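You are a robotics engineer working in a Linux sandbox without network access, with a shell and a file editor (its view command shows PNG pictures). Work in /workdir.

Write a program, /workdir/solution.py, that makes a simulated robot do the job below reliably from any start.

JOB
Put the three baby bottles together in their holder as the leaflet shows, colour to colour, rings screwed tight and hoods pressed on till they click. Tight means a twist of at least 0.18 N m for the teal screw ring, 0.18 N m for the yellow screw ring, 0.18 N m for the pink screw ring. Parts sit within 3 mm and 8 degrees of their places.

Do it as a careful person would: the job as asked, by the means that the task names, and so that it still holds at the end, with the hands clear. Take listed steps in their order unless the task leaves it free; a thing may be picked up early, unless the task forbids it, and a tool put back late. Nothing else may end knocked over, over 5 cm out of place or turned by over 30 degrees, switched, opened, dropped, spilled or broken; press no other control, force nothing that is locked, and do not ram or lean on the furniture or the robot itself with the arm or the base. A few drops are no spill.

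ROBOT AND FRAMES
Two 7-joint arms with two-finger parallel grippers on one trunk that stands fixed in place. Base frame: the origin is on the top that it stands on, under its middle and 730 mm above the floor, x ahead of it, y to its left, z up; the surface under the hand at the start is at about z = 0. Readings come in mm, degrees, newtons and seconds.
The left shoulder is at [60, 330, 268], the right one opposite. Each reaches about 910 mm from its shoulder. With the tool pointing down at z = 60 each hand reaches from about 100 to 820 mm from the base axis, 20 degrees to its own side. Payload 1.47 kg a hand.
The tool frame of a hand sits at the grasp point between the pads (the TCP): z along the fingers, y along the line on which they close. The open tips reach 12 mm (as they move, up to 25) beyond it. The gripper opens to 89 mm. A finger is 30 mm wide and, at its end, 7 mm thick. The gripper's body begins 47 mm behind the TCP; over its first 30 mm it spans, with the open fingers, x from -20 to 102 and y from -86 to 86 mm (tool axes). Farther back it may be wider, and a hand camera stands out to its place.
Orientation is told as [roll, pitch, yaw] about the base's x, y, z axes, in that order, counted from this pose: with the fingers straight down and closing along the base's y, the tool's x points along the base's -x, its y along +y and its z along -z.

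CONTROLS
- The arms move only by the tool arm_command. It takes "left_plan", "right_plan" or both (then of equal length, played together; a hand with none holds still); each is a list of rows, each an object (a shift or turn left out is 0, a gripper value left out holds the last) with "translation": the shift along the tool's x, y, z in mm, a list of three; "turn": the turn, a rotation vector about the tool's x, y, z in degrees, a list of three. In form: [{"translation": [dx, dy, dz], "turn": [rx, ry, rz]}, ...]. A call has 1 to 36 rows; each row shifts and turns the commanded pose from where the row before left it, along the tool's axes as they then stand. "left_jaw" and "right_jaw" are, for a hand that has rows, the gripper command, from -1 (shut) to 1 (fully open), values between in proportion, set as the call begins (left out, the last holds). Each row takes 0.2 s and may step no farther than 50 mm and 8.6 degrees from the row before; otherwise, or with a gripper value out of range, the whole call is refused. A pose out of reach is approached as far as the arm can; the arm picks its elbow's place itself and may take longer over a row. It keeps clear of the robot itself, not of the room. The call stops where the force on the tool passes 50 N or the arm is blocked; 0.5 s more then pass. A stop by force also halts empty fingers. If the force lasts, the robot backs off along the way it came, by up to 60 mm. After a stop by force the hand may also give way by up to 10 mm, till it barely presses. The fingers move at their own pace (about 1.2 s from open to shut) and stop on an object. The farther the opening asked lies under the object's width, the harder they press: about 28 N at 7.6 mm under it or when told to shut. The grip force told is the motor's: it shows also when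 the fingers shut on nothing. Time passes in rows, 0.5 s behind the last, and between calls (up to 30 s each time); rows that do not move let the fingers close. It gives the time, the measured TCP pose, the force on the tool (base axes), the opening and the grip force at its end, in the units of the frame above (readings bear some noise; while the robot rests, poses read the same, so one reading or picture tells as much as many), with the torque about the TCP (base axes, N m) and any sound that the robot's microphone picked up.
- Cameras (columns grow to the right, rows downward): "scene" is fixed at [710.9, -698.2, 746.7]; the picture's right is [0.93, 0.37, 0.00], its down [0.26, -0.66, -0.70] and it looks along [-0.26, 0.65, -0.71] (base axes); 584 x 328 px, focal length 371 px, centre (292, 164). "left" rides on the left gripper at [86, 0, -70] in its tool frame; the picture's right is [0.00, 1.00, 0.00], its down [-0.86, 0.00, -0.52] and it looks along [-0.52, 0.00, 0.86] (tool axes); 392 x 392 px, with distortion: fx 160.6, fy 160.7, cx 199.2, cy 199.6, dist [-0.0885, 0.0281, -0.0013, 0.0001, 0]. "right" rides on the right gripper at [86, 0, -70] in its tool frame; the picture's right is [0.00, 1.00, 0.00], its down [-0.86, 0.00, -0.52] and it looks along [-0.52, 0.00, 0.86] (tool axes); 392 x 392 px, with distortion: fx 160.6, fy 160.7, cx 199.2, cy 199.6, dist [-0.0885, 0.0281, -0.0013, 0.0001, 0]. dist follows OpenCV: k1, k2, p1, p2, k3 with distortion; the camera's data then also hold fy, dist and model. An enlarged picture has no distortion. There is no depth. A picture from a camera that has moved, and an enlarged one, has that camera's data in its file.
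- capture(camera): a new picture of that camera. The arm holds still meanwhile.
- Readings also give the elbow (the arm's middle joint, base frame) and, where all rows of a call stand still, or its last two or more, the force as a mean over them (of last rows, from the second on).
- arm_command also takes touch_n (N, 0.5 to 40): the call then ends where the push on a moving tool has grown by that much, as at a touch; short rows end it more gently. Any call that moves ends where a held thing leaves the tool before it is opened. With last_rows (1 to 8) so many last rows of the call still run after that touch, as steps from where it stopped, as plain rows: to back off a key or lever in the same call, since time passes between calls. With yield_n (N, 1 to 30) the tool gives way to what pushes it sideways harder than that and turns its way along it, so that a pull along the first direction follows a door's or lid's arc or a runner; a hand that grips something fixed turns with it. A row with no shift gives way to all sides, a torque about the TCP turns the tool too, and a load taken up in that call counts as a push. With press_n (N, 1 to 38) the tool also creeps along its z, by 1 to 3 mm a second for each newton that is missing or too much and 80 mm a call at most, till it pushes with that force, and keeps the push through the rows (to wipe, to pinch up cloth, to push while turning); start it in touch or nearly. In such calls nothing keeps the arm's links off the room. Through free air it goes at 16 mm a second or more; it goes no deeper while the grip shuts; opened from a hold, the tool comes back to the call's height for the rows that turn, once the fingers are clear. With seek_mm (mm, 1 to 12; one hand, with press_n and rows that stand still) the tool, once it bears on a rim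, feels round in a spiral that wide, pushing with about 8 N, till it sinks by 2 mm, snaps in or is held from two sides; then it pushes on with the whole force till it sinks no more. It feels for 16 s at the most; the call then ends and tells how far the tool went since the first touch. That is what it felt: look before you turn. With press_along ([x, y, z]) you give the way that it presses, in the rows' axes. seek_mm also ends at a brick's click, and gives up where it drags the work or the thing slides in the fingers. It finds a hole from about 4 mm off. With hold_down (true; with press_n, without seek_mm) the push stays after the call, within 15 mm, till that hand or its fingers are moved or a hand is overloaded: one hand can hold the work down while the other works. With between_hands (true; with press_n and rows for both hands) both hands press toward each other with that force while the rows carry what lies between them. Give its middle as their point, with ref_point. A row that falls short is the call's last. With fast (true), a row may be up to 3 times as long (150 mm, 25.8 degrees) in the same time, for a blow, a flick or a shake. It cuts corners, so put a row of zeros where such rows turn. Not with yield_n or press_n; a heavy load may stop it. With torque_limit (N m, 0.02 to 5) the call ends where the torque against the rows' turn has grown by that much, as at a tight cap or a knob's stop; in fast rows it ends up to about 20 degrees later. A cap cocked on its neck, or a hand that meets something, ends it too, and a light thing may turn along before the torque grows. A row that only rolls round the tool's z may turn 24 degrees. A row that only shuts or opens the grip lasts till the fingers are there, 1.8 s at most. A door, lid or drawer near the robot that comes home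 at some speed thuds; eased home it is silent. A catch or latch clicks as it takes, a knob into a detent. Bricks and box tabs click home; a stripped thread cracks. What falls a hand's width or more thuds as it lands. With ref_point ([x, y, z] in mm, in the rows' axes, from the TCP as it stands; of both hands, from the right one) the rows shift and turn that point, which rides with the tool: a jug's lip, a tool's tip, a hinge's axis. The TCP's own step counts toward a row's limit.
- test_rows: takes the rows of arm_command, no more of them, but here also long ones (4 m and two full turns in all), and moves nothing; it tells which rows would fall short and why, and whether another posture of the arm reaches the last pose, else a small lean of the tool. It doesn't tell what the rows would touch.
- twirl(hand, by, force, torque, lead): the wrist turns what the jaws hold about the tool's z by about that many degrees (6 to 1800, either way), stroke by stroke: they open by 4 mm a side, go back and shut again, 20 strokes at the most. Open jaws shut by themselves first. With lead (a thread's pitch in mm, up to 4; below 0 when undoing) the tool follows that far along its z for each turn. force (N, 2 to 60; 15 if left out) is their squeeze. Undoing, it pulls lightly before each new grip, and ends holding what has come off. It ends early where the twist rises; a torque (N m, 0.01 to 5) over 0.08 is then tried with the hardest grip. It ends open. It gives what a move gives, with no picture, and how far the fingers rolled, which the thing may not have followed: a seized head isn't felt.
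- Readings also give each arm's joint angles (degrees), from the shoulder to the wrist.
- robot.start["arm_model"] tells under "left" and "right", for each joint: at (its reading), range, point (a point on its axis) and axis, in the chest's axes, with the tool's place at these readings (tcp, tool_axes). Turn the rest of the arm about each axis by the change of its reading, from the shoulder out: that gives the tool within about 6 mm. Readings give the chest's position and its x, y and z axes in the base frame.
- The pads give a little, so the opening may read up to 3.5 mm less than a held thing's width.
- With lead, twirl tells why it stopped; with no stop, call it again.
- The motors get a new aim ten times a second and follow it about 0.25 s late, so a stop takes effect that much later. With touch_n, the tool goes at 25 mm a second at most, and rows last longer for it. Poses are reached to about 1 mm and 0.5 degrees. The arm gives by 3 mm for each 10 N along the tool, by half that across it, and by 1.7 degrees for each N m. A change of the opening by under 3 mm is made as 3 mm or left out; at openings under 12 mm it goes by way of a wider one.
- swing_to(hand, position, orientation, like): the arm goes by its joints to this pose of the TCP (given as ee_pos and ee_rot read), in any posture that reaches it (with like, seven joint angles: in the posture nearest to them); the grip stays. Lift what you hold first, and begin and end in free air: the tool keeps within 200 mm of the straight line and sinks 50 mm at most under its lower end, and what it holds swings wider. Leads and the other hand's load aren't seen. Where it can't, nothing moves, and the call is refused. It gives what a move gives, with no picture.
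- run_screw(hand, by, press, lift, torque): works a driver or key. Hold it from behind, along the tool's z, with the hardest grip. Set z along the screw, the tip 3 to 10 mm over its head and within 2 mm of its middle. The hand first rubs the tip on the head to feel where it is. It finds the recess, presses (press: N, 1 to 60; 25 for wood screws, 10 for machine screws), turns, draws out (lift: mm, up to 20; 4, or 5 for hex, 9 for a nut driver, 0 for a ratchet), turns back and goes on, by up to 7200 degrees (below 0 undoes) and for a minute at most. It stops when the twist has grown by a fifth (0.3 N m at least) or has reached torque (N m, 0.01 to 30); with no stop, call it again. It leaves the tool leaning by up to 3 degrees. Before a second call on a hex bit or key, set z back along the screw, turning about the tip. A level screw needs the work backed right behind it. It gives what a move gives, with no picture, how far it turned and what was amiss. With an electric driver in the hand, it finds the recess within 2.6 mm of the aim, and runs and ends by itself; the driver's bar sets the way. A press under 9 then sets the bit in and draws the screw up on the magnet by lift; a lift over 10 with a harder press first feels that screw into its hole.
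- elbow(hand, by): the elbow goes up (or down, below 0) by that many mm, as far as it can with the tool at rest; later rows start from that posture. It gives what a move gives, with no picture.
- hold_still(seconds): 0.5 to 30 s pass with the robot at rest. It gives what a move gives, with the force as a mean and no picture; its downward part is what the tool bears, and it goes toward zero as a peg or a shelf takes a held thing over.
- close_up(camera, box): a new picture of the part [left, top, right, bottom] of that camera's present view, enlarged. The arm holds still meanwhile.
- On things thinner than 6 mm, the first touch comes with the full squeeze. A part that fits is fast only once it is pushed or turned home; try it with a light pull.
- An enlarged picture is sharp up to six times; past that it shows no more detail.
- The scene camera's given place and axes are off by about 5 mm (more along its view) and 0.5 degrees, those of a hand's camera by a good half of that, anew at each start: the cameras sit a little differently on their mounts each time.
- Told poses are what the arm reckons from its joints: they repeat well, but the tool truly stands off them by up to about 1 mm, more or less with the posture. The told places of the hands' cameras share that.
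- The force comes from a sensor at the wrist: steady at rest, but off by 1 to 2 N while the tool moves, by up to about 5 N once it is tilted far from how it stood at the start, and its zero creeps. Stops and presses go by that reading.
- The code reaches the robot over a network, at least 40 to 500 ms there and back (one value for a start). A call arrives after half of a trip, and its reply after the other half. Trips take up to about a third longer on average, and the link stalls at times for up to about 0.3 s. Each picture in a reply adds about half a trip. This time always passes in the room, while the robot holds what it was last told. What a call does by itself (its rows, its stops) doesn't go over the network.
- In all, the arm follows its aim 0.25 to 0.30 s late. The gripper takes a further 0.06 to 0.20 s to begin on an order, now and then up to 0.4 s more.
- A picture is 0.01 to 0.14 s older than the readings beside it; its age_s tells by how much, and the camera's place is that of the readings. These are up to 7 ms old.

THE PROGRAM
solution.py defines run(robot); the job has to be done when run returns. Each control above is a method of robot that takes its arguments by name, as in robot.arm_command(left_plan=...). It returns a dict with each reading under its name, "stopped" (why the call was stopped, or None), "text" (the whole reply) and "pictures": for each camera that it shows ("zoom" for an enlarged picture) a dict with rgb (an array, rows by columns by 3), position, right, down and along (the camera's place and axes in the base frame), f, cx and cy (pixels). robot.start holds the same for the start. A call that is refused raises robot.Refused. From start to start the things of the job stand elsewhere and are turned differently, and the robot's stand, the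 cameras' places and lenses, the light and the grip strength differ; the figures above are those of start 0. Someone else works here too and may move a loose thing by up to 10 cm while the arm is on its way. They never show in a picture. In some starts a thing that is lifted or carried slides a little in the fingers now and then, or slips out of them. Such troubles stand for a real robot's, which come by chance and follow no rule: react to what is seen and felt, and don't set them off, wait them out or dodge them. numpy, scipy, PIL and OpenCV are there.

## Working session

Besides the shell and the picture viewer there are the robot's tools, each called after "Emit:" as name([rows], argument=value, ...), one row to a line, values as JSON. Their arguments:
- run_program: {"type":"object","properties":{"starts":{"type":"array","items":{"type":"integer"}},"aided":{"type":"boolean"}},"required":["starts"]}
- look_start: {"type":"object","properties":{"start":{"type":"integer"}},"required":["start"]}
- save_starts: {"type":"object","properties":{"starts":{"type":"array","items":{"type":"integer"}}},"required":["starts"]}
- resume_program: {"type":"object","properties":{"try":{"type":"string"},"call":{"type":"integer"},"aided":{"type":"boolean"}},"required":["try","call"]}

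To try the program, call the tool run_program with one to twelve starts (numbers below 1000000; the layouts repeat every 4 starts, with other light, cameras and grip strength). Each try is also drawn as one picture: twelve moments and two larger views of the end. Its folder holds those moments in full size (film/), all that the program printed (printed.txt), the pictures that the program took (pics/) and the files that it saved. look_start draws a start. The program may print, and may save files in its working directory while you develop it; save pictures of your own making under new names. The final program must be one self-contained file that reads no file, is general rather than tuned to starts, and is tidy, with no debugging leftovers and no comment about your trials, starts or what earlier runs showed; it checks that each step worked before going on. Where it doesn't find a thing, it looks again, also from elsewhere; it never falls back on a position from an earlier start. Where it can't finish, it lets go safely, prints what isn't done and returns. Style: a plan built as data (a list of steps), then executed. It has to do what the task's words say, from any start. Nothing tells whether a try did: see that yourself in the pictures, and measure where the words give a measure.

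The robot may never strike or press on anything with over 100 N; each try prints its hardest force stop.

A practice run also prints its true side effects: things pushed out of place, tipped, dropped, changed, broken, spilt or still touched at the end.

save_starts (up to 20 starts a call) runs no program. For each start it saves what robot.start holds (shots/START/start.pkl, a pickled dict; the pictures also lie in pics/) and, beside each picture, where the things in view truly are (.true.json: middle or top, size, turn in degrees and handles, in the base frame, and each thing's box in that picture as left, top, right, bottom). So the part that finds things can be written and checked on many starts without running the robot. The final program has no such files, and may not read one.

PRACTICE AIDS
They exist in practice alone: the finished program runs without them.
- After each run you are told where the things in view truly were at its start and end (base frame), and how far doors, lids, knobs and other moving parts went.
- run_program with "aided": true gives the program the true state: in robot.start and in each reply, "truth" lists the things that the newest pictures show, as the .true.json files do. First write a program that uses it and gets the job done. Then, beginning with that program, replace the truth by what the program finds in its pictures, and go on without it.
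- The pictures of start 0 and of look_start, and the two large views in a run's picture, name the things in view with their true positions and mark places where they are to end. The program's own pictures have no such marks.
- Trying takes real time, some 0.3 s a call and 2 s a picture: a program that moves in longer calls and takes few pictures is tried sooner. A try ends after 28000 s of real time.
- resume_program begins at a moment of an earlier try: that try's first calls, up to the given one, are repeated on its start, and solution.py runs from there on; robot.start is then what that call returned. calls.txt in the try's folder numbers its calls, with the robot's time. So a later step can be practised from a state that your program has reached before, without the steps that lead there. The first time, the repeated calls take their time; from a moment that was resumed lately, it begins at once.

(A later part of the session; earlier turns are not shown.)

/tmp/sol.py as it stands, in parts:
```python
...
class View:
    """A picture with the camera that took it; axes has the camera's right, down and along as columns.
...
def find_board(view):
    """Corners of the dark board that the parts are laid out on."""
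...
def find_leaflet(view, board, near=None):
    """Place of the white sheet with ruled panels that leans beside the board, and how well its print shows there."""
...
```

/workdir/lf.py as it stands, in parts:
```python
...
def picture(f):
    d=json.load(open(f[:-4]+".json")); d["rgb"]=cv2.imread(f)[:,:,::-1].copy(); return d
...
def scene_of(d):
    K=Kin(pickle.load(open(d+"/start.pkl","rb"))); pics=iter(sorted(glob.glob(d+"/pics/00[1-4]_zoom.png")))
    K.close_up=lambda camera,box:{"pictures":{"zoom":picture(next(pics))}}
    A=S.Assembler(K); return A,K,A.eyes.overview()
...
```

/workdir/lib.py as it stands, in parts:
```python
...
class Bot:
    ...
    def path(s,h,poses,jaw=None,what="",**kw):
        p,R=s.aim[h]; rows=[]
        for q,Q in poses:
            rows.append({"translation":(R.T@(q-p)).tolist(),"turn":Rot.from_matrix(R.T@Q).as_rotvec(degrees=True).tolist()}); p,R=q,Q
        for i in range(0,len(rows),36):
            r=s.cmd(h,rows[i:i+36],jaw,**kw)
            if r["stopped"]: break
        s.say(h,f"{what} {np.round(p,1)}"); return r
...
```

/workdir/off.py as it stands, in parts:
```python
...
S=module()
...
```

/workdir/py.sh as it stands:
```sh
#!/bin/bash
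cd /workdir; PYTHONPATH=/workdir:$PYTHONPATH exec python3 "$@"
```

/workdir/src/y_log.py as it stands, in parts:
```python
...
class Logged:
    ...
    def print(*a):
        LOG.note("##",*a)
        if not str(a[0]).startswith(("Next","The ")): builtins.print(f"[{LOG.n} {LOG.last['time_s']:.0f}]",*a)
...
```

Emit:
run_program(starts=[51,53,57,50,52,54,55,56], aided=true)

```text
start 51: the program ran to its end; ended at 78 s after 41 calls; force stops 0; side effects: wj bottles leaflet is still touched; picture: runs/043_start51/film.png
truly, at the start (base frame, mm): bottle holder middle [443.0, 129.0, 26.0], turned 89.0 degrees; teal vented bottle middle [383.0, -170.0, 57.0], turned 89.0 degrees; vent tube middle [494.0, -87.0, 43.0], turned 89.0 degrees; bottle nipple middle [371.0, 345.0, 29.0], turned 89.0 degrees; yellow vented bottle middle [382.0, -255.0, 57.0], turned 89.0 degrees; vent tube middle [493.0, -172.0, 43.0], turned 89.0 degrees; bottle nipple middle [373.0, 430.0, 29.0], turned 89.0 degrees; pink vented bottle middle [384.0, -85.0, 57.0], turned 89.0 degrees; vent tube middle [492.0, -257.0, 43.0], turned 89.0 degrees; bottle nipple middle [374.0, 515.0, 29.0], turned 89.0 degrees; teal screw ring middle [459.0, 514.0, 20.0], turned -1.0 degrees; teal bottle hood middle [546.0, 343.0, 33.0], turned -1.0 degrees; yellow screw ring middle [456.0, 344.0, 20.0], turned -1.0 degrees; yellow bottle hood middle [548.0, 428.0, 33.0], turned -1.0 degrees; pink screw ring middle [458.0, 429.0, 20.0], turned -1.0 degrees; pink bottle hood middle [549.0, 513.0, 33.0], turned -1.0 degrees
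truly, at the end (base frame, mm): bottle holder middle [452.0, 129.0, 26.0], turned 90.0 degrees; teal vented bottle middle [396.0, -171.0, 57.0], turned 90.0 degrees; vent tube middle [507.0, -86.0, 43.0], turned 90.0 degrees; bottle nipple middle [376.0, 344.0, 29.0], turned 90.0 degrees; yellow vented bottle middle [396.0, -256.0, 57.0], turned 90.0 degrees; vent tube middle [507.0, -171.0, 43.0], turned 90.0 degrees; bottle nipple middle [376.0, 429.0, 29.0], turned 90.0 degrees; pink vented bottle middle [396.0, -86.0, 57.0], turned 90.0 degrees; vent tube middle [507.0, -256.0, 43.0], turned 90.0 degrees; bottle nipple middle [376.0, 514.0, 29.0], turned 90.0 degrees; teal screw ring middle [461.0, 514.0, 20.0], turned 0.0 degrees; teal bottle hood middle [551.0, 344.0, 33.0], turned 0.0 degrees; yellow screw ring middle [461.0, 344.0, 20.0], turned 0.0 degrees; yellow bottle hood middle [551.0, 429.0, 33.0], turned 0.0 degrees; pink screw ring middle [461.0, 429.0, 20.0], turned 0.0 degrees; pink bottle hood middle [551.0, 514.0, 33.0], turned 0.0 degrees
[41 78] All three bottles are put together.
[41 78] real: 177 s, cpu 48 s

start 53: the program ran to its end; ended at 91 s after 43 calls; force stops 0; side effects: none; picture: runs/043_start53/film.png
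truly, at the start (base frame, mm): bottle holder middle [431.0, 17.0, 26.0], turned 91.0 degrees; teal vented bottle middle [379.0, -283.0, 57.0], turned 91.0 degrees; vent tube middle [489.0, -197.0, 43.0], turned 91.0 degrees; bottle nipple middle [354.0, 232.0, 29.0], turned 91.0 degrees; yellow vented bottle middle [380.0, -368.0, 57.0], turned 91.0 degrees; vent tube middle [489.0, -282.0, 43.0], turned 91.0 degrees; bottle nipple middle [353.0, 317.0, 29.0], turned 91.0 degrees; pink vented bottle middle [379.0, -198.0, 57.0], turned 91.0 degrees; vent tube middle [490.0, -367.0, 43.0], turned 91.0 degrees; bottle nipple middle [352.0, 402.0, 29.0], turned 91.0 degrees; teal screw ring middle [437.0, 402.0, 20.0], turned 1.0 degrees; teal bottle hood middle [529.0, 233.0, 33.0], turned 1.0 degrees; yellow screw ring middle [439.0, 232.0, 20.0], turned 1.0 degrees; yellow bottle hood middle [528.0, 318.0, 33.0], turned 1.0 degrees; pink screw ring middle [438.0, 317.0, 20.0], turned 1.0 degrees; pink bottle hood middle [527.0, 403.0, 33.0], turned 1.0 degrees
truly, at the end (base frame, mm): bottle holder middle [431.0, 17.0, 26.0], turned 91.0 degrees; teal vented bottle middle [379.0, -283.0, 57.0], turned 91.0 degrees; vent tube middle [489.0, -197.0, 43.0], turned 91.0 degrees; bottle nipple middle [354.0, 232.0, 29.0], turned 91.0 degrees; yellow vented bottle middle [380.0, -368.0, 57.0], turned 91.0 degrees; vent tube middle [489.0, -282.0, 43.0], turned 91.0 degrees; bottle nipple middle [353.0, 317.0, 29.0], turned 91.0 degrees; pink vented bottle middle [379.0, -198.0, 57.0], turned 91.0 degrees; vent tube middle [490.0, -367.0, 43.0], turned 91.0 degrees; bottle nipple middle [352.0, 402.0, 29.0], turned 91.0 degrees; teal screw ring middle [437.0,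 402.0, 20.0], turned 1.0 degrees; teal bottle hood middle [529.0, 233.0, 33.0], turned 1.0 degrees; yellow screw ring middle [439.0, 232.0, 20.0], turned 1.0 degrees; yellow bottle hood middle [528.0, 318.0, 33.0], turned 1.0 degrees; pink screw ring middle [438.0, 317.0, 20.0], turned 1.0 degrees; pink bottle hood middle [527.0, 403.0, 33.0], turned 1.0 degrees
[43 91] All three bottles are put together.
[43 91] real: 162 s, cpu 60 s

start 57: the program ran to its end; ended at 101 s after 39 calls; force stops 0; side effects: none; picture: runs/043_start57/film.png
truly, at the start (base frame, mm): bottle holder middle [431.0, 17.0, 26.0], turned 91.0 degrees; teal vented bottle middle [379.0, -283.0, 57.0], turned 91.0 degrees; vent tube middle [489.0, -197.0, 43.0], turned 91.0 degrees; bottle nipple middle [354.0, 232.0, 29.0], turned 91.0 degrees; yellow vented bottle middle [380.0, -368.0, 57.0], turned 91.0 degrees; vent tube middle [489.0, -282.0, 43.0], turned 91.0 degrees; bottle nipple middle [353.0, 317.0, 29.0], turned 91.0 degrees; pink vented bottle middle [379.0, -198.0, 57.0], turned 91.0 degrees; vent tube middle [490.0, -367.0, 43.0], turned 91.0 degrees; bottle nipple middle [352.0, 402.0, 29.0], turned 91.0 degrees; teal screw ring middle [437.0, 402.0, 20.0], turned 1.0 degrees; teal bottle hood middle [529.0, 233.0, 33.0], turned 1.0 degrees; yellow screw ring middle [439.0, 232.0, 20.0], turned 1.0 degrees; yellow bottle hood middle [528.0, 318.0, 33.0], turned 1.0 degrees; pink screw ring middle [438.0, 317.0, 20.0], turned 1.0 degrees; pink bottle hood middle [527.0, 403.0, 33.0], turned 1.0 degrees
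truly, at the end (base frame, mm): bottle holder middle [431.0, 17.0, 26.0], turned 91.0 degrees; teal vented bottle middle [379.0, -283.0, 57.0], turned 91.0 degrees; vent tube middle [489.0, -197.0, 43.0], turned 91.0 degrees; bottle nipple middle [354.0, 232.0, 29.0], turned 91.0 degrees; yellow vented bottle middle [380.0, -368.0, 57.0], turned 91.0 degrees; vent tube middle [489.0, -282.0, 43.0], turned 91.0 degrees; bottle nipple middle [353.0, 317.0, 29.0], turned 91.0 degrees; pink vented bottle middle [379.0, -198.0, 57.0], turned 91.0 degrees; vent tube middle [490.0, -367.0, 43.0], turned 91.0 degrees; bottle nipple middle [352.0, 402.0, 29.0], turned 91.0 degrees; teal screw ring middle [437.0, 402.0, 20.0], turned 1.0 degrees; teal bottle hood middle [529.0, 233.0, 33.0], turned 1.0 degrees; yellow screw ring middle [439.0, 232.0, 20.0], turned 1.0 degrees; yellow bottle hood middle [528.0, 318.0, 33.0], turned 1.0 degrees; pink screw ring middle [438.0, 317.0, 20.0], turned 1.0 degrees; pink bottle hood middle [527.0, 403.0, 33.0], turned 1.0 degrees
[39 101] All three bottles are put together.
[39 101] real: 172 s, cpu 56 s

start 50: the program ran to its end; ended at 57 s after 26 calls; force stops 0; side effects: none; picture: runs/043_start50/film.png
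truly, at the start (base frame, mm): bottle holder middle [404.0, -66.0, 26.0], turned 135.0 degrees; teal vented bottle middle [577.0, -317.0, 57.0], turned 135.0 degrees; vent tube middle [595.0, -180.0, 43.0], turned 135.0 degrees; bottle nipple middle [200.0, 34.0, 29.0], turned 135.0 degrees; yellow vented bottle middle [637.0, -378.0, 57.0], turned 135.0 degrees; vent tube middle [655.0, -240.0, 43.0], turned 135.0 degrees; bottle nipple middle [140.0, 94.0, 29.0], turned 135.0 degrees; pink vented bottle middle [517.0, -257.0, 57.0], turned 135.0 degrees; vent tube middle [715.0, -300.0, 43.0], turned 135.0 degrees; bottle nipple middle [80.0, 154.0, 29.0], turned 135.0 degrees; teal screw ring middle [140.0, 214.0, 20.0], turned 45.0 degrees; teal bottle hood middle [324.0, 157.0, 33.0], turned 45.0 degrees; yellow screw ring middle [260.0, 94.0, 20.0], turned 45.0 degrees; yellow bottle hood middle [264.0, 217.0, 33.0], turned 45.0 degrees; pink screw ring middle [200.0, 154.0, 20.0], turned 45.0 degrees; pink bottle hood middle [204.0, 278.0, 33.0], turned 45.0 degrees
truly, at the end (base frame, mm): bottle holder middle [404.0, -66.0, 26.0], turned 135.0 degrees; teal vented bottle middle [577.0, -317.0, 57.0], turned 135.0 degrees; vent tube middle [595.0, -180.0, 43.0], turned 135.0 degrees; bottle nipple middle [200.0, 34.0, 29.0], turned 135.0 degrees; yellow vented bottle middle [637.0, -378.0, 57.0], turned 135.0 degrees; vent tube middle [655.0, -240.0, 43.0], turned 135.0 degrees; bottle nipple middle [140.0, 94.0, 29.0], turned 135.0 degrees; pink vented bottle middle [517.0, -257.0, 57.0], turned 135.0 degrees; vent tube middle [715.0, -300.0, 43.0], turned 135.0 degrees; bottle nipple middle [80.0, 154.0, 29.0], turned 135.0 degrees; teal screw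 ring middle [140.0, 214.0, 20.0], turned 45.0 degrees; teal bottle hood middle [324.0, 157.0, 33.0], turned 45.0 degrees; yellow screw ring middle [260.0, 94.0, 20.0], turned 45.0 degrees; yellow bottle hood middle [264.0, 217.0, 33.0], turned 45.0 degrees; pink screw ring middle [200.0, 154.0, 20.0], turned 45.0 degrees; pink bottle hood middle [204.0, 278.0, 33.0], turned 45.0 degrees
[26 56] All three bottles are put together.
[26 56] real: 85 s, cpu 15 s

start 52: the program ran to its end; ended at 40 s after 26 calls; force stops 0; side effects: none; picture: runs/043_start52/film.png
truly, at the start (base frame, mm): bottle holder middle [439.0, -38.0, 26.0], turned 90.0 degrees; teal vented bottle middle [382.0, -337.0, 57.0], turned 90.0 degrees; vent tube middle [492.0, -253.0, 43.0], turned 90.0 degrees; bottle nipple middle [365.0, 178.0, 29.0], turned 90.0 degrees; yellow vented bottle middle [381.0, -422.0, 57.0], turned 90.0 degrees; vent tube middle [492.0, -338.0, 43.0], turned 90.0 degrees; bottle nipple middle [366.0, 263.0, 29.0], turned 90.0 degrees; pink vented bottle middle [382.0, -252.0, 57.0], turned 90.0 degrees; vent tube middle [491.0, -423.0, 43.0], turned 90.0 degrees; bottle nipple middle [366.0, 348.0, 29.0], turned 90.0 degrees; teal screw ring middle [451.0, 347.0, 20.0], turned 0.0 degrees; teal bottle hood middle [540.0, 176.0, 33.0], turned 0.0 degrees; yellow screw ring middle [450.0, 177.0, 20.0], turned 0.0 degrees; yellow bottle hood middle [541.0, 261.0, 33.0], turned 0.0 degrees; pink screw ring middle [451.0, 262.0, 20.0], turned 0.0 degrees; pink bottle hood middle [541.0, 346.0, 33.0], turned 0.0 degrees
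truly, at the end (base frame, mm): bottle holder middle [439.0, -38.0, 26.0], turned 90.0 degrees; teal vented bottle middle [382.0, -337.0, 57.0], turned 90.0 degrees; vent tube middle [492.0, -253.0, 43.0], turned 90.0 degrees; bottle nipple middle [365.0, 178.0, 29.0], turned 90.0 degrees; yellow vented bottle middle [381.0, -422.0, 57.0], turned 90.0 degrees; vent tube middle [492.0, -338.0, 43.0], turned 90.0 degrees; bottle nipple middle [366.0, 263.0, 29.0], turned 90.0 degrees; pink vented bottle middle [382.0, -252.0, 57.0], turned 90.0 degrees; vent tube middle [491.0, -423.0, 43.0], turned 90.0 degrees; bottle nipple middle [366.0, 348.0, 29.0], turned 90.0 degrees; teal screw ring middle [451.0, 347.0, 20.0], turned 0.0 degrees; teal bottle hood middle [540.0, 176.0, 33.0], turned 0.0 degrees; yellow screw ring middle [450.0, 177.0, 20.0], turned 0.0 degrees; yellow bottle hood middle [541.0, 261.0, 33.0], turned 0.0 degrees; pink screw ring middle [451.0, 262.0, 20.0], turned 0.0 degrees; pink bottle hood middle [541.0, 346.0, 33.0], turned 0.0 degrees
[26 40] All three bottles are put together.
[26 40] real: 73 s, cpu 16 s

start 54: the program ran to its end; ended at 37 s after 25 calls; force stops 0; side effects: none; picture: runs/043_start54/film.png
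truly, at the start (base frame, mm): bottle holder middle [404.0, -66.0, 26.0], turned 135.0 degrees; teal vented bottle middle [577.0, -317.0, 57.0], turned 135.0 degrees; vent tube middle [595.0, -180.0, 43.0], turned 135.0 degrees; bottle nipple middle [200.0, 34.0, 29.0], turned 135.0 degrees; yellow vented bottle middle [637.0, -378.0, 57.0], turned 135.0 degrees; vent tube middle [655.0, -240.0, 43.0], turned 135.0 degrees; bottle nipple middle [140.0, 94.0, 29.0], turned 135.0 degrees; pink vented bottle middle [517.0, -257.0, 57.0], turned 135.0 degrees; vent tube middle [715.0, -300.0, 43.0], turned 135.0 degrees; bottle nipple middle [80.0, 154.0, 29.0], turned 135.0 degrees; teal screw ring middle [140.0, 214.0, 20.0], turned 45.0 degrees; teal bottle hood middle [324.0, 157.0, 33.0], turned 45.0 degrees; yellow screw ring middle [260.0, 94.0, 20.0], turned 45.0 degrees; yellow bottle hood middle [264.0, 217.0, 33.0], turned 45.0 degrees; pink screw ring middle [200.0, 154.0, 20.0], turned 45.0 degrees; pink bottle hood middle [204.0, 278.0, 33.0], turned 45.0 degrees
truly, at the end (base frame, mm): bottle holder middle [404.0, -66.0, 26.0], turned 135.0 degrees; teal vented bottle middle [577.0, -317.0, 57.0], turned 135.0 degrees; vent tube middle [595.0, -180.0, 43.0], turned 135.0 degrees; bottle nipple middle [200.0, 34.0, 29.0], turned 135.0 degrees; yellow vented bottle middle [637.0, -378.0, 57.0], turned 135.0 degrees; vent tube middle [655.0, -240.0, 43.0], turned 135.0 degrees; bottle nipple middle [140.0, 94.0, 29.0], turned 135.0 degrees; pink vented bottle middle [517.0, -257.0, 57.0], turned 135.0 degrees; vent tube middle [715.0, -300.0, 43.0], turned 135.0 degrees; bottle nipple middle [80.0, 154.0, 29.0], turned 135.0 degrees; teal screw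 ring middle [140.0, 214.0, 20.0], turned 45.0 degrees; teal bottle hood middle [324.0, 157.0, 33.0], turned 45.0 degrees; yellow screw ring middle [260.0, 94.0, 20.0], turned 45.0 degrees; yellow bottle hood middle [264.0, 217.0, 33.0], turned 45.0 degrees; pink screw ring middle [200.0, 154.0, 20.0], turned 45.0 degrees; pink bottle hood middle [204.0, 278.0, 33.0], turned 45.0 degrees
[25 37] All three bottles are put together.
[25 37] real: 74 s, cpu 16 s

start 55: the program ran to its end; ended at 46 s after 25 calls; force stops 0; side effects: none; picture: runs/043_start55/film.png
truly, at the start (base frame, mm): bottle holder middle [443.0, 129.0, 26.0], turned 89.0 degrees; teal vented bottle middle [383.0, -170.0, 57.0], turned 89.0 degrees; vent tube middle [494.0, -87.0, 43.0], turned 89.0 degrees; bottle nipple middle [371.0, 345.0, 29.0], turned 89.0 degrees; yellow vented bottle middle [382.0, -255.0, 57.0], turned 89.0 degrees; vent tube middle [493.0, -172.0, 43.0], turned 89.0 degrees; bottle nipple middle [373.0, 430.0, 29.0], turned 89.0 degrees; pink vented bottle middle [384.0, -85.0, 57.0], turned 89.0 degrees; vent tube middle [492.0, -257.0, 43.0], turned 89.0 degrees; bottle nipple middle [374.0, 515.0, 29.0], turned 89.0 degrees; teal screw ring middle [459.0, 514.0, 20.0], turned -1.0 degrees; teal bottle hood middle [546.0, 343.0, 33.0], turned -1.0 degrees; yellow screw ring middle [456.0, 344.0, 20.0], turned -1.0 degrees; yellow bottle hood middle [548.0, 428.0, 33.0], turned -1.0 degrees; pink screw ring middle [458.0, 429.0, 20.0], turned -1.0 degrees; pink bottle hood middle [549.0, 513.0, 33.0], turned -1.0 degrees
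truly, at the end (base frame, mm): bottle holder middle [443.0, 129.0, 26.0], turned 89.0 degrees; teal vented bottle middle [383.0, -170.0, 57.0], turned 89.0 degrees; vent tube middle [494.0, -87.0, 43.0], turned 89.0 degrees; bottle nipple middle [371.0, 345.0, 29.0], turned 89.0 degrees; yellow vented bottle middle [382.0, -255.0, 57.0], turned 89.0 degrees; vent tube middle [493.0, -172.0, 43.0], turned 89.0 degrees; bottle nipple middle [373.0, 430.0, 29.0], turned 89.0 degrees; pink vented bottle middle [384.0, -85.0, 57.0], turned 89.0 degrees; vent tube middle [492.0, -257.0, 43.0], turned 89.0 degrees; bottle nipple middle [374.0, 515.0, 29.0], turned 89.0 degrees; teal screw ring middle [459.0, 514.0, 20.0], turned -1.0 degrees; teal bottle hood middle [546.0, 343.0, 33.0], turned -1.0 degrees; yellow screw ring middle [456.0, 344.0, 20.0], turned -1.0 degrees; yellow bottle hood middle [548.0, 428.0, 33.0], turned -1.0 degrees; pink screw ring middle [458.0, 429.0, 20.0], turned -1.0 degrees; pink bottle hood middle [549.0, 513.0, 33.0], turned -1.0 degrees
[25 46] All three bottles are put together.
[25 46] real: 79 s, cpu 16 s

start 56: the program ran to its end; ended at 50 s after 26 calls; force stops 0; side effects: none; picture: runs/043_start56/film.png
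truly, at the start (base frame, mm): bottle holder middle [439.0, -38.0, 26.0], turned 90.0 degrees; teal vented bottle middle [382.0, -337.0, 57.0], turned 90.0 degrees; vent tube middle [492.0, -253.0, 43.0], turned 90.0 degrees; bottle nipple middle [365.0, 178.0, 29.0], turned 90.0 degrees; yellow vented bottle middle [381.0, -422.0, 57.0], turned 90.0 degrees; vent tube middle [492.0, -338.0, 43.0], turned 90.0 degrees; bottle nipple middle [366.0, 263.0, 29.0], turned 90.0 degrees; pink vented bottle middle [382.0, -252.0, 57.0], turned 90.0 degrees; vent tube middle [491.0, -423.0, 43.0], turned 90.0 degrees; bottle nipple middle [366.0, 348.0, 29.0], turned 90.0 degrees; teal screw ring middle [451.0, 347.0, 20.0], turned 0.0 degrees; teal bottle hood middle [540.0, 176.0, 33.0], turned 0.0 degrees; yellow screw ring middle [450.0, 177.0, 20.0], turned 0.0 degrees; yellow bottle hood middle [541.0, 261.0, 33.0], turned 0.0 degrees; pink screw ring middle [451.0, 262.0, 20.0], turned 0.0 degrees; pink bottle hood middle [541.0, 346.0, 33.0], turned 0.0 degrees
truly, at the end (base frame, mm): bottle holder middle [439.0, -38.0, 26.0], turned 90.0 degrees; teal vented bottle middle [382.0, -337.0, 57.0], turned 90.0 degrees; vent tube middle [492.0, -253.0, 43.0], turned 90.0 degrees; bottle nipple middle [365.0, 178.0, 29.0], turned 90.0 degrees; yellow vented bottle middle [381.0, -422.0, 57.0], turned 90.0 degrees; vent tube middle [492.0, -338.0, 43.0], turned 90.0 degrees; bottle nipple middle [366.0, 263.0, 29.0], turned 90.0 degrees; pink vented bottle middle [382.0, -252.0, 57.0], turned 90.0 degrees; vent tube middle [491.0, -423.0, 43.0], turned 90.0 degrees; bottle nipple middle [366.0, 348.0, 29.0], turned 90.0 degrees; teal screw ring middle [451.0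, 347.0, 20.0], turned 0.0 degrees; teal bottle hood middle [540.0, 176.0, 33.0], turned 0.0 degrees; yellow screw ring middle [450.0, 177.0, 20.0], turned 0.0 degrees; yellow bottle hood middle [541.0, 261.0, 33.0], turned 0.0 degrees; pink screw ring middle [451.0, 262.0, 20.0], turned 0.0 degrees; pink bottle hood middle [541.0, 346.0, 33.0], turned 0.0 degrees
[26 50] All three bottles are put together.
[26 50] real: 84 s, cpu 17 s
```

```bash
cd /workdir; for s in 50 51 52 53 54 55 56 57; do echo $s $(grep leaflet runs/043_start$s/log.txt); done; cut -c1-230 runs/043_start51/log.txt | grep -v fit_
```

```text
50 leaflet [315.4, -199.8, 49.0] errors {'scene': [1.34, 0.71, -3.86, 0.03, 0.16, -0.57], 'right': [-0.13, -1.0, -1.85, -0.37, -0.12, -0.07], 'left': [0.3, 0.56, -0.86, -0.13, 0.08, 0.05]}
51 leaflet [858.4, -645.4, -152.0] errors {'scene': [2.54, -1.46, -1.96, 0.08, -0.38, -0.78], 'right': [0.68, -2.74, 0.01, 0.08, 0.07, 0.07], 'left': [-2.31, -2.02, 5.53, 0.15, -0.17, -0.05]}
52 leaflet [262.0, -42.7, 2.5] errors {'scene': [0.75, -1.29, -0.9, 0.34, 0.01, -0.45], 'right': [1.73, -3.2, -4.63, -0.12, -0.06, -0.1], 'left': [-0.23, 0.59, -2.98, 0.09, -0.06, -0.03]}
53 leaflet [257.2, -18.3, 1.0] errors {'scene': [3.62, 3.67, -8.13, -0.74, 0.27, 0.49], 'right': [3.27, -2.24, -0.06, -0.34, 0.23, 0.04], 'left': [2.25, -0.15, 0.85, 0.19, -0.06, -0.1]}
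54 leaflet [315.7, -200.5, 48.5] errors {'scene': [1.09, -2.08, 3.6, 0.18, 0.21, -0.15], 'right': [-2.54, 1.4, 5.64, 0.16, -0.32, -0.12], 'left': [-1.72, -0.43, -0.2, -0.04, 0.22, 0.19]}
55 leaflet [271.6, -15.3, 5.0] errors {'scene': [2.32, 0.7, -1.6, 0.08, -0.05, -0.26], 'right': [-2.03, -0.56, 2.41, -0.06, -0.26, -0.12], 'left': [0.9, 1.44, -1.55, -0.03, -0.1, -0.09]}
56 leaflet [261.8, -41.6, 2.0] errors {'scene': [0.59, 0.64, -9.43, -0.17, 0.14, -0.11], 'right': [0.32, -0.18, 3.87, 0.08, -0.04, -0.04], 'left': [-0.04, -0.34, -2.11, 0.05, 0.02, 0.01]}
57 leaflet [260.0, -18.6, 1.0] errors {'scene': [0.64, -1.14, -4.26, 0.08, -0.05, -0.55], 'right': [1.27, -1.68, 0.27, -0.3, 0.07, 0.02], 'left': [1.03, -2.19, -4.14, -0.12, 0.06, 0.01]}
## Next: find the parts.
1 close_up scene 
2 close_up scene 
3 close_up scene 
4 close_up scene 
5 [7] l arm_c {plan: 3} p[404.5,492.0,399.9] r[0.0,-0.1,0.0] F[-0.3,0.0,-0.1] M[0.0,-0.03,-0.01] w89.0 g0.0 J[-33,-17,6,106,2,91,153]  
6 [8] r arm_c {plan: 3} p[390.6,35.5,399.6] r[0.1,-0.1,0.0] F[0.2,0.0,0.0] M[0.0,0.03,-0.01] w89.0 g0.1 J[43,5,6,83,0,92,-132]  
7 close_up scene 
8 close_up scene 
9 close_up scene 
10 close_up scene 
11 [14] l arm_c {plan: 3} p[405.1,491.9,400.2] r[-0.1,0.0,-60.3] F[0.0,-0.1,0.6] M[0.02,0.0,0.0] w89.0 g0.2 J[-25,-17,0,106,0,91,95]  
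12 capture left 
13 [22] l arm_c {plan: 3} p[405.0,492.1,400.0] r[-0.1,-0.1,-120.3] F[-0.4,-0.1,0.1] M[0.02,-0.06,-0.01] w89.0 g0.1 J[-17,-17,-7,106,-2,91,36]  
14 capture left 
15 [30] l arm_c {plan: 3} p[404.9,491.9,399.8] r[-0.1,-0.1,179.9] F[-0.2,-0.2,0.0] M[0.03,-0.03,0.0] w89.0 g0.0 J[-9,-18,-13,106,-4,91,-21]  
16 capture left 
17 [37] l arm_c {plan: 3} p[404.8,492.7,400.1] r[-0.2,0.0,119.6] F[0.0,0.0,0.3] M[0.0,-0.02,-0.01] w89.0 g0.1 J[0,-19,-20,106,-6,91,-80]  
18 capture left 
   scan for 18 found 18 
19 [49] r swing  p[445.6,135.9,169.8] r[-0.4,0.0,-14.8] F[-0.2,0.1,0.1] M[-0.01,-0.03,0.0] w89.0 g0.2 J[41,30,12,87,-7,65,-111]  
20 capture right 
21 close_up right 
22 [51] r arm_c {plan: 4} p[445.7,135.8,169.6] r[-0.2,0.1,-105.3] F[-0.2,0.1,0.2] M[-0.01,-0.03,-0.01] w89.0 g0.0 J[51,29,-1,88,1,64,-25]  
23 close_up right 
24 [52] r arm_c {plan: 4} p[446.4,135.6,169.6] r[0.0,0.0,164.8] F[-0.5,0.3,0.1] M[-0.04,-0.08,-0.01] w89.0 g0.1 J[63,30,-16,87,9,64,60]  
25 close_up right 
26 [55] r swing  p[688.3,-640.3,310.0] r[0.3,-15.0,-2.2] F[-0.3,-0.8,0.9] M[0.12,0.0,0.02] w89.0 g0.0 J[-1,54,-71,49,62,90,136] want [0,56,-74,49,65,91,135]  
27 close_up right 
28 [60] r swing  p[655.2,-753.7,239.6] r[0.1,-30.0,27.7] F[-0.2,-0.4,-0.1] M[0.06,-0.04,0.0] w89.0 g0.1 J[-40,51,-9,46,37,76,100]  
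29 close_up right 
30 [65] l swing  p[443.1,130.8,169.2] r[-0.2,0.1,-150.3] F[-0.2,-0.3,0.2] M[0.04,-0.04,0.0] w89.0 g0.1 J[23,-3,4,130,0,53,57] want [30,-3,-3,130,0,53,58]  
31 capture left 
32 close_up left 
33 [67] l arm_c {plan: 4} p[443.2,130.6,170.3] r[-0.1,0.2,119.7] F[-0.2,-0.3,0.2] M[0.05,-0.02,0.0] w89.0 g0.1 J[25,-3,3,131,0,52,-33]  
34 close_up left 
35 [69] l arm_c {plan: 4} p[443.3,130.1,170.0] r[0.0,0.0,29.9] F[-0.2,0.0,0.1] M[0.01,-0.02,-0.01] w89.0 g0.0 J[26,-3,1,130,0,53,-123]  
36 close_up left 
37 [72] l swing  p[416.6,-167.4,299.8] r[0.1,0.2,0.1] F[-0.3,-0.2,0.0] M[0.03,-0.06,0.0] w89.0 g0.2 J[48,30,10,66,-5,86,-123] want [50,29,7,66,-3,85,-124]  
38 close_up left 
39 [76] l swing  p[461.0,406.9,300.0] r[-0.1,0.0,89.8] F[-0.1,-0.2,-0.1] M[0.04,-0.03,-0.01] w89.0 g0.1 J[-9,-14,-2,120,0,74,-101]  
40 close_up left 
   leaflet [858.4, -645.4, -152.0] errors {'scene': [2.54, -1.46, -1.96, 0.08, -0.38, -0.78], 'right': [0.68, -2.74, 0.01, 0.08, 0.07, 0.07], 'left': [-2.31, -2.02, 5.53, 0.15, -0.17, -0.05]}
41 [78] r arm_c {plan: 1} p[655.2,-753.4,279.6] r[0.1,-29.9,27.6] F[0.1,-0.7,0.3] M[0.07,0.04,0.04] w89.0 g0.0 J[-42,55,-8,34,36,84,105]  
## All three bottles are put together.
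## real: 177 s, cpu 48 s
```

View /workdir/runs/043_start51/film.png

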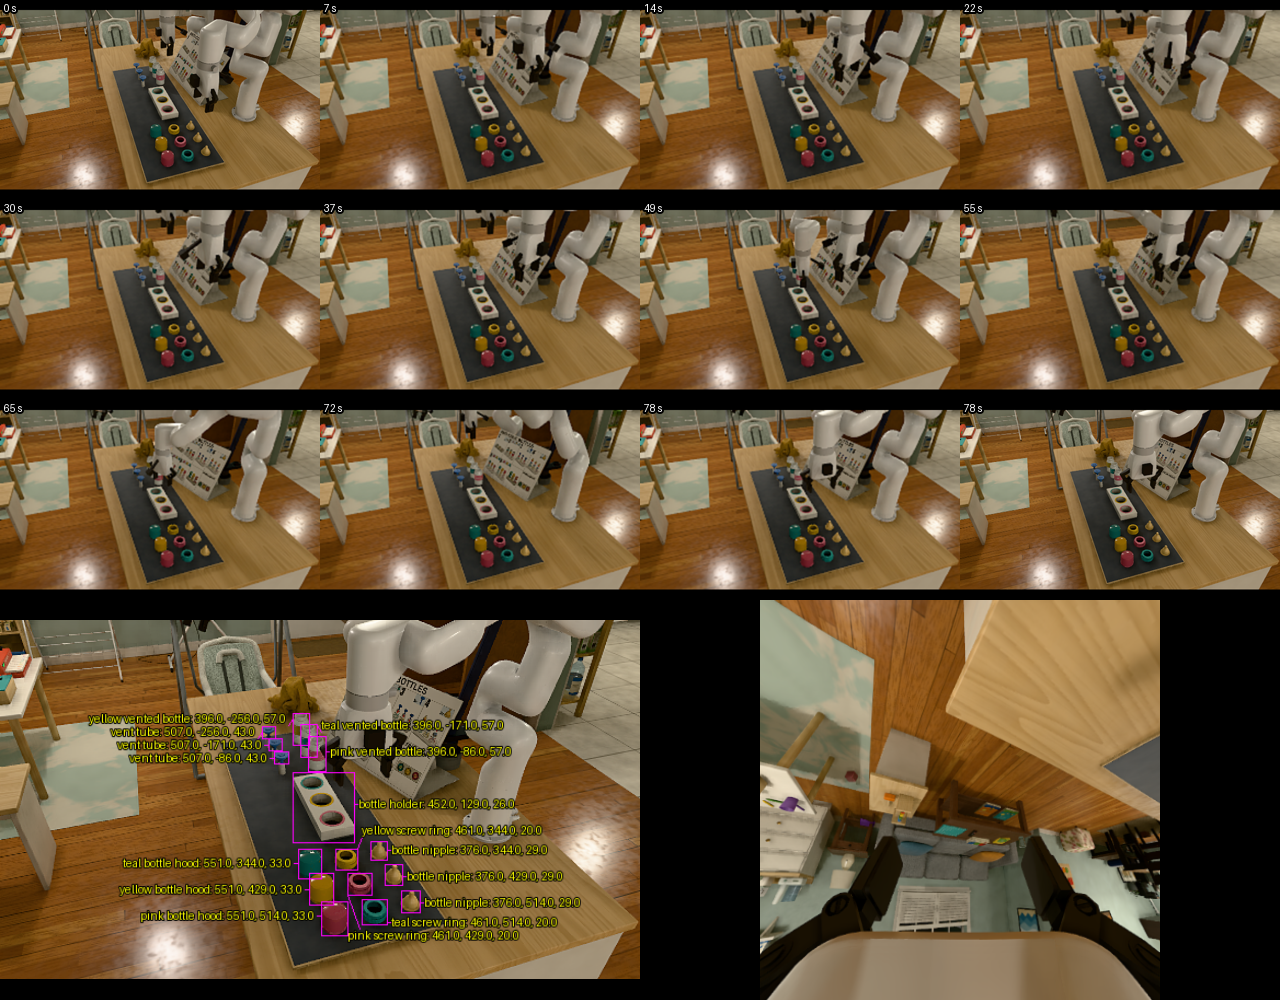

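```bash
cd /workdir; cat lf.py; cat off.py; ls runs/043_start51/pics | head -40
```

```text
"""leaflet finder over all recorded starts"""
from off import *
import cv2
def picture(f):
    d=json.load(open(f[:-4]+".json")); d["rgb"]=cv2.imread(f)[:,:,::-1].copy(); return d
def runs():
    by={}
    for d in sorted(glob.glob("/workdir/runs/*_start*")):
        if os.path.exists(d+"/start.pkl") and os.path.exists(d+"/pics/004_zoom.png") and os.path.exists(d+"/log.txt") and "1 close_up scene" in open(d+"/log.txt").read(200): by[int(d.split("start")[-1])]=d
    return dict(sorted(by.items(),key=lambda kv:(kv[0]%4,kv[0])))
def scene_of(d):
    K=Kin(pickle.load(open(d+"/start.pkl","rb"))); pics=iter(sorted(glob.glob(d+"/pics/00[1-4]_zoom.png")))
    K.close_up=lambda camera,box:{"pictures":{"zoom":picture(next(pics))}}
    A=S.Assembler(K); return A,K,A.eyes.overview()
if __name__=="__main__":
    for n,d in runs().items():
        if len(sys.argv)>1 and n%2!=int(sys.argv[1]): continue
        A,K,v=scene_of(d); board=S.find_board(v); t=time.time(); place,m=S.find_leaflet(v,board)
        mid,ax=S.leaflet_frame(place); pts=mid+S.lattice(np.linspace(-200,200,11),np.linspace(-140,140,9),[0])@ax.T
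        print(n%4,n,place,round(m,2),"seen",v.shows(pts).mean().round(2),"edge",round(S.inside(board,place)),round(time.time()-t,1),flush=True)
"""offline planning harness: load(run, call) gives an Assembler in the saved state"""
import sys,os,re,glob,json,pickle,time,numpy as np,importlib.util
def module():
    src="\n".join(open(f"/workdir/src/{f}.py").read() for f in "a_base b_arm c_motion d_view d_find d_eyes e_steps".split())
    open("/tmp/sol.py","w").write(src)
    spec=importlib.util.spec_from_file_location("sol","/tmp/sol.py"); S=importlib.util.module_from_spec(spec); sys.modules["sol"]=S; spec.loader.exec_module(S); return S
S=module()
class Kin:
    class Refused(Exception): pass
    def __init__(s,start):
        s.start=start; s.A={h:S.Arm(start,h) for h in S.HANDS}; s.q={h:np.array(start[h+"_joint angles"],float) for h in S.HANDS}; s.w={h:88.8 for h in S.HANDS}; s.log=[]
    def reply(s):
        r=dict(stopped=None,text="")
        for h in S.HANDS:
            p,R=s.A[h].pose(s.q[h]); r.update({h+"_ee_pos":p.tolist(),h+"_ee_rot":S.rpy_of(R).tolist(),h+"_joint angles":s.q[h].tolist(),h+"_grip_width":s.w[h]})
        return r
    def swing_to(s,hand,position,orientation,like):
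        s.q[hand]=np.array(like); s.log.append((hand,np.round(like).tolist())); return s.reply()
def load(run,call,state=None):
    d=f"/workdir/runs/{run}"; K=Kin(pickle.load(open(d+"/start.pkl","rb"))); A=S.Assembler(K)
    f=state or max(g for g in glob.glob(d+"/s[0-9]*.pkl") if int(g[-8:-4])<=call); D=pickle.load(open(f,"rb"))
    for p,v in zip(A.bench.parts,D["parts"]): vars(p).update(v)
    vars(A.bench).update(D["bench"]); A.eyes.errors=D["errors"]; A.eyes.tints=D["tints"]; A.surveyed=D["surveyed"]
    for l in open(d+"/log.txt"):
        m=re.match(r"(\d+) \[\d+\] (\w) .* w([\d.]+) g.* J(\[[^]]*\])",l)
        if m and int(m[1])<=call:
            h="left" if m[2]=="l" else "right"; K.q[h]=np.array(json.loads(m[4]),float); K.w[h]=float(m[3])
    sync(A,K); return A,K
def sync(A,K):
    A.hands.reading=K.reply(); A.hands.aim={h:A.hands.pose(h) for h in S.HANDS}
np.set_printoptions(precision=1,suppress=True,linewidth=170)
000_left.json
000_left.png
000_right.json
000_right.png
000_scene.json
000_scene.png
001_zoom.json
001_zoom.png
002_zoom.json
002_zoom.png
003_zoom.json
003_zoom.png
004_zoom.json
004_zoom.png
008_zoom.json
008_zoom.png
009_zoom.json
009_zoom.png
010_zoom.json
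010_zoom.png
011_zoom.json
011_zoom.png
014_left.json
014_left.png
017_left.json
017_left.png
020_left.json
020_left.png
023_left.json
023_left.png
026_right.json
026_right.png
027_zoom.json
027_zoom.png
029_zoom.json
029_zoom.png
031_zoom.json
031_zoom.png
034_zoom.json
034_zoom.png
```

```bash
cd /workdir; cat > /tmp/l2.py <<'E'
from lf import *
for n in (51,53,57):
    d=f"/workdir/runs/043_start{n}"
    A,K,v=scene_of(d); board=S.find_board(v); print(n,"board",board.round().tolist()); print(" first",S.find_leaflet(v,board))
    cv2.imwrite(f"/tmp/ov{n}.png",np.clip(v.colours,0,255).astype(np.uint8)[:,:,::-1])
    files=sorted(glob.glob(d+"/pics/*.png")); 
    print([os.path.basename(f) for f in files[3:24]])
    for f in files:
        b=os.path.basename(f)
        if b[4:] in("left.png","right.png") and int(b[:3])<40:
            v=S.View(picture(f),A.eyes.tints[b[4:-4]]); print(" ",b,S.find_leaflet(v,board))
E
./py.sh /tmp/l2.py; grep -v fit_ runs/043_start57/log.txt | cut -c1-200 | head -32
```

```text
51 board [[669.0, 589.0], [645.0, -330.0], [311.0, -321.0], [335.0, 598.0]]
 first (array([272.5,  -6.8,   4. ]), np.float64(0.4599344938910863))
['001_zoom.png', '002_zoom.png', '003_zoom.png', '004_zoom.png', '008_zoom.png', '009_zoom.png', '010_zoom.png', '011_zoom.png', '014_left.png', '017_left.png', '020_left.png', '023_left.png', '026_right.png', '027_zoom.png', '029_zoom.png', '031_zoom.png', '034_zoom.png', '036_zoom.png', '039_left.png', '040_zoom.png', '042_zoom.png']
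  000_left.png (array([966.4, 730.5, 157. ]), np.float64(0.13165015807598107))
  000_right.png (array([ 149.3,    2.6, -178. ]), np.float64(0.2746274703447167))
  014_left.png (array([265.7,  -4.3,   4.5]), np.float64(0.525507157447212))
  017_left.png (array([263. ,  -9.4,   4.5]), np.float64(0.5233428199366547))
  020_left.png (array([252.9,  97.3,   4. ]), np.float64(0.4446654901876128))
  023_left.png (array([ 861.1, -640.6, -152. ]), np.float64(0.7143672634399499))
  026_right.png (array([-65. ,  55.1, -15.5]), np.float64(0.5218260042577177))
  039_left.png (array([250.7, -16.7,  19. ]), np.float64(0.3042005686428479))
53 board [[615.0, 456.0], [639.0, -463.0], [305.0, -472.0], [281.0, 447.0]]
 first (array([247.3, -35.7,   1. ]), np.float64(0.467407055562602))
['001_zoom.png', '002_zoom.png', '003_zoom.png', '004_zoom.png', '008_zoom.png', '009_zoom.png', '010_zoom.png', '011_zoom.png', '014_left.png', '017_left.png', '020_left.png', '023_left.png', '026_right.png', '029_right.png', '032_right.png', '033_zoom.png', '035_zoom.png', '037_zoom.png', '040_zoom.png', '044_left.png', '045_zoom.png']
  000_left.png (array([-120.2, -477.7,  -15.5]), np.float64(0.23472265012039223))
  000_right.png (array([133.3, -46.4, 179. ]), np.float64(0.34149706067455554))
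  014_left.png (array([253.3,  -1.1,   1.5]), np.float64(0.3874514093435598))
  017_left.png (array([248. ,  -8.7,   0.5]), np.float64(0.3555408954926815))
  020_left.png (array([248.7,  60.3,   1. ]), np.float64(0.5062234912243277))
  023_left.png (array([ -37.4, -787.4,  104.5]), np.float64(0.38728692041684504))
  026_right.png (array([251.7, -19. ,   1. ]), np.float64(0.5381132067014646))
  029_right.png (array([249.3, -14. ,   1. ]), np.float64(0.5730179253416096))
  032_right.png (array([-87.4, 517.2, -66. ]), np.float64(0.3919437474554907))
57 board [[642.0, 476.0], [642.0, -444.0], [306.0, -444.0], [306.0, 476.0]]
 first (array([249.4, -14.3,   0. ]), np.float64(0.8743870327998937))
['001_zoom.png', '002_zoom.png', '003_zoom.png', '004_zoom.png', '007_right.png', '008_zoom.png', '010_zoom.png', '012_zoom.png', '015_zoom.png', '019_left.png', '020_zoom.png', '022_zoom.png', '024_zoom.png', '027_zoom.png', '029_zoom.png', '032_zoom.png', '033_right.png', '037_zoom.png', '040_zoom.png', '043_zoom.png', '047_zoom.png']
  000_left.png (array([ 745.7,  587.6, -187.5]), np.float64(0.24952060519902497))
  000_right.png (array([ 800.3,   41.9, -176.5]), np.float64(0.025102149051213857))
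  007_right.png (array([-170.8,  203.8,   78. ]), np.float64(0.5710670359615471))
  019_left.png (array([260. ,  26.3,  13.5]), np.float64(0.337674772639616))
  033_right.png (array([111.3, 141. ,  94. ]), np.float64(0.41641833131742795))
## Next: find the parts.
1 close_up scene 
2 close_up scene 
3 close_up scene 
4 close_up scene 
   scan for 18 found 16 
5 [11] r swing  p[432.9,21.4,170.3] r[0.1,0.0,-14.9] F[0.2,0.1,0.2] M[-0.03,0.05,0.01] w88.8 g0.1 J[48,11,-4,113,1,56,-123] want [50,12,-7,113,2,56,-123]  
6 capture right 
7 close_up right 
8 [14] r arm_c {plan: 4} p[433.1,21.8,170.2] r[-0.1,0.0,-105.4] F[-0.1,0.0,0.0] M[0.01,-0.01,0.0] w88.8 g0.1 J[53,12,-10,113,2,56,-33]  
9 close_up right 
10 [16] r arm_c {plan: 4} p[433.3,21.1,169.9] r[-0.1,0.0,164.8] F[0.0,0.0,0.4] M[0.0,-0.01,0.0] w88.8 g0.1 J[63,12,-21,113,5,56,55]  
11 close_up right 
12 [18] r swing  p[417.8,-18.0,310.0] r[-0.1,-14.9,180.0] F[-0.5,0.3,0.5] M[-0.05,-0.05,0.01] w88.8 g0.0 J[39,9,-3,91,9,92,36]  
13 close_up right 
14 [22] r swing  p[595.6,-317.7,346.1] r[4.1,4.6,145.2] F[-0.2,0.3,0.0] M[-0.04,-0.04,0.0] w88.8 g0.0 J[29,12,-28,85,0,83,36]  
15 [25] l swing  p[431.6,16.7,169.5] r[-0.1,0.1,-165.1] F[0.2,0.2,-0.2] M[-0.04,0.06,0.03] w88.8 g0.1 J[47,7,-7,119,1,54,54] want [50,7,-10,119,1,54,54]  
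16 capture left 
17 close_up left 
18 [28] l arm_c {plan: 4} p[431.7,16.8,169.8] r[-0.2,0.1,104.9] F[-0.1,0.2,0.0] M[-0.04,0.0,0.01] w88.8 g0.2 J[41,7,0,119,0,54,-35]  
19 close_up left 
20 [30] l arm_c {plan: 4} p[431.8,17.1,169.9] r[-0.3,0.0,14.5] F[0.2,-0.3,-0.2] M[0.04,0.03,0.02] w88.8 g0.0 J[34,6,6,119,-1,54,-125]  
21 close_up left 
22 [34] r swing  p[447.9,-285.6,300.4] r[-0.1,0.0,-59.7] F[0.1,0.0,0.1] M[0.0,0.02,0.0] w88.8 g0.1 J[48,-22,-36,122,-13,76,-102]  
23 close_up right 
24 [37] l swing  p[437.8,294.9,300.3] r[-0.1,0.3,75.0] F[0.4,0.0,-0.3] M[0.02,0.07,0.03] w88.8 g0.0 J[39,-22,-28,124,-10,76,-90]  
25 close_up left 
26 [42] r swing  p[484.9,33.2,300.3] r[0.2,0.1,-120.0] F[0.1,-0.2,0.0] M[0.04,0.01,0.0] w88.8 g0.1 J[50,16,-11,85,3,79,-21]  
27 close_up right 
28 capture right 
   scan for 2 found 2 ['bottle teal [429.0, -91.0, 35.0] tilt 90 m 0.43', 'bottle pink [429.0, 60.0, 35.0] tilt 90 m 0.48']
29 [47] r swing  p[566.2,-492.2,370.1] r[9.7,0.4,-177.7] F[0.4,-0.1,-0.4] M[-0.01,0.04,-0.01] w88.8 g0.0 J[29,12,-49,85,0,83,-22]  
```

View /tmp/ov51.png

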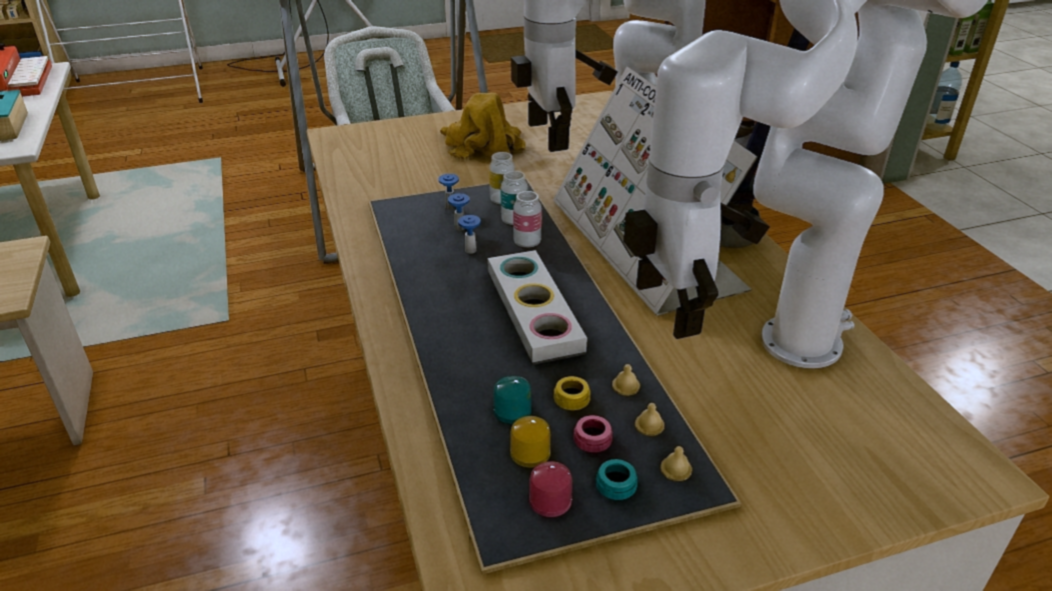

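```bash
cd /workdir; python3 - <<'E'
import cv2,numpy as np
ims=[cv2.imread(f"runs/043_start{n}/pics/{p}.png") for n,p in((51,"014_left"),(51,"017_left"),(51,"020_left"),(51,"023_left"),(53,"014_left"),(53,"017_left"),(53,"026_right"),(53,"029_right"))]
cv2.imwrite("/tmp/m.png",np.vstack([np.hstack(ims[:4]),np.hstack(ims[4:])]))
E
```

```text
(no output)
```

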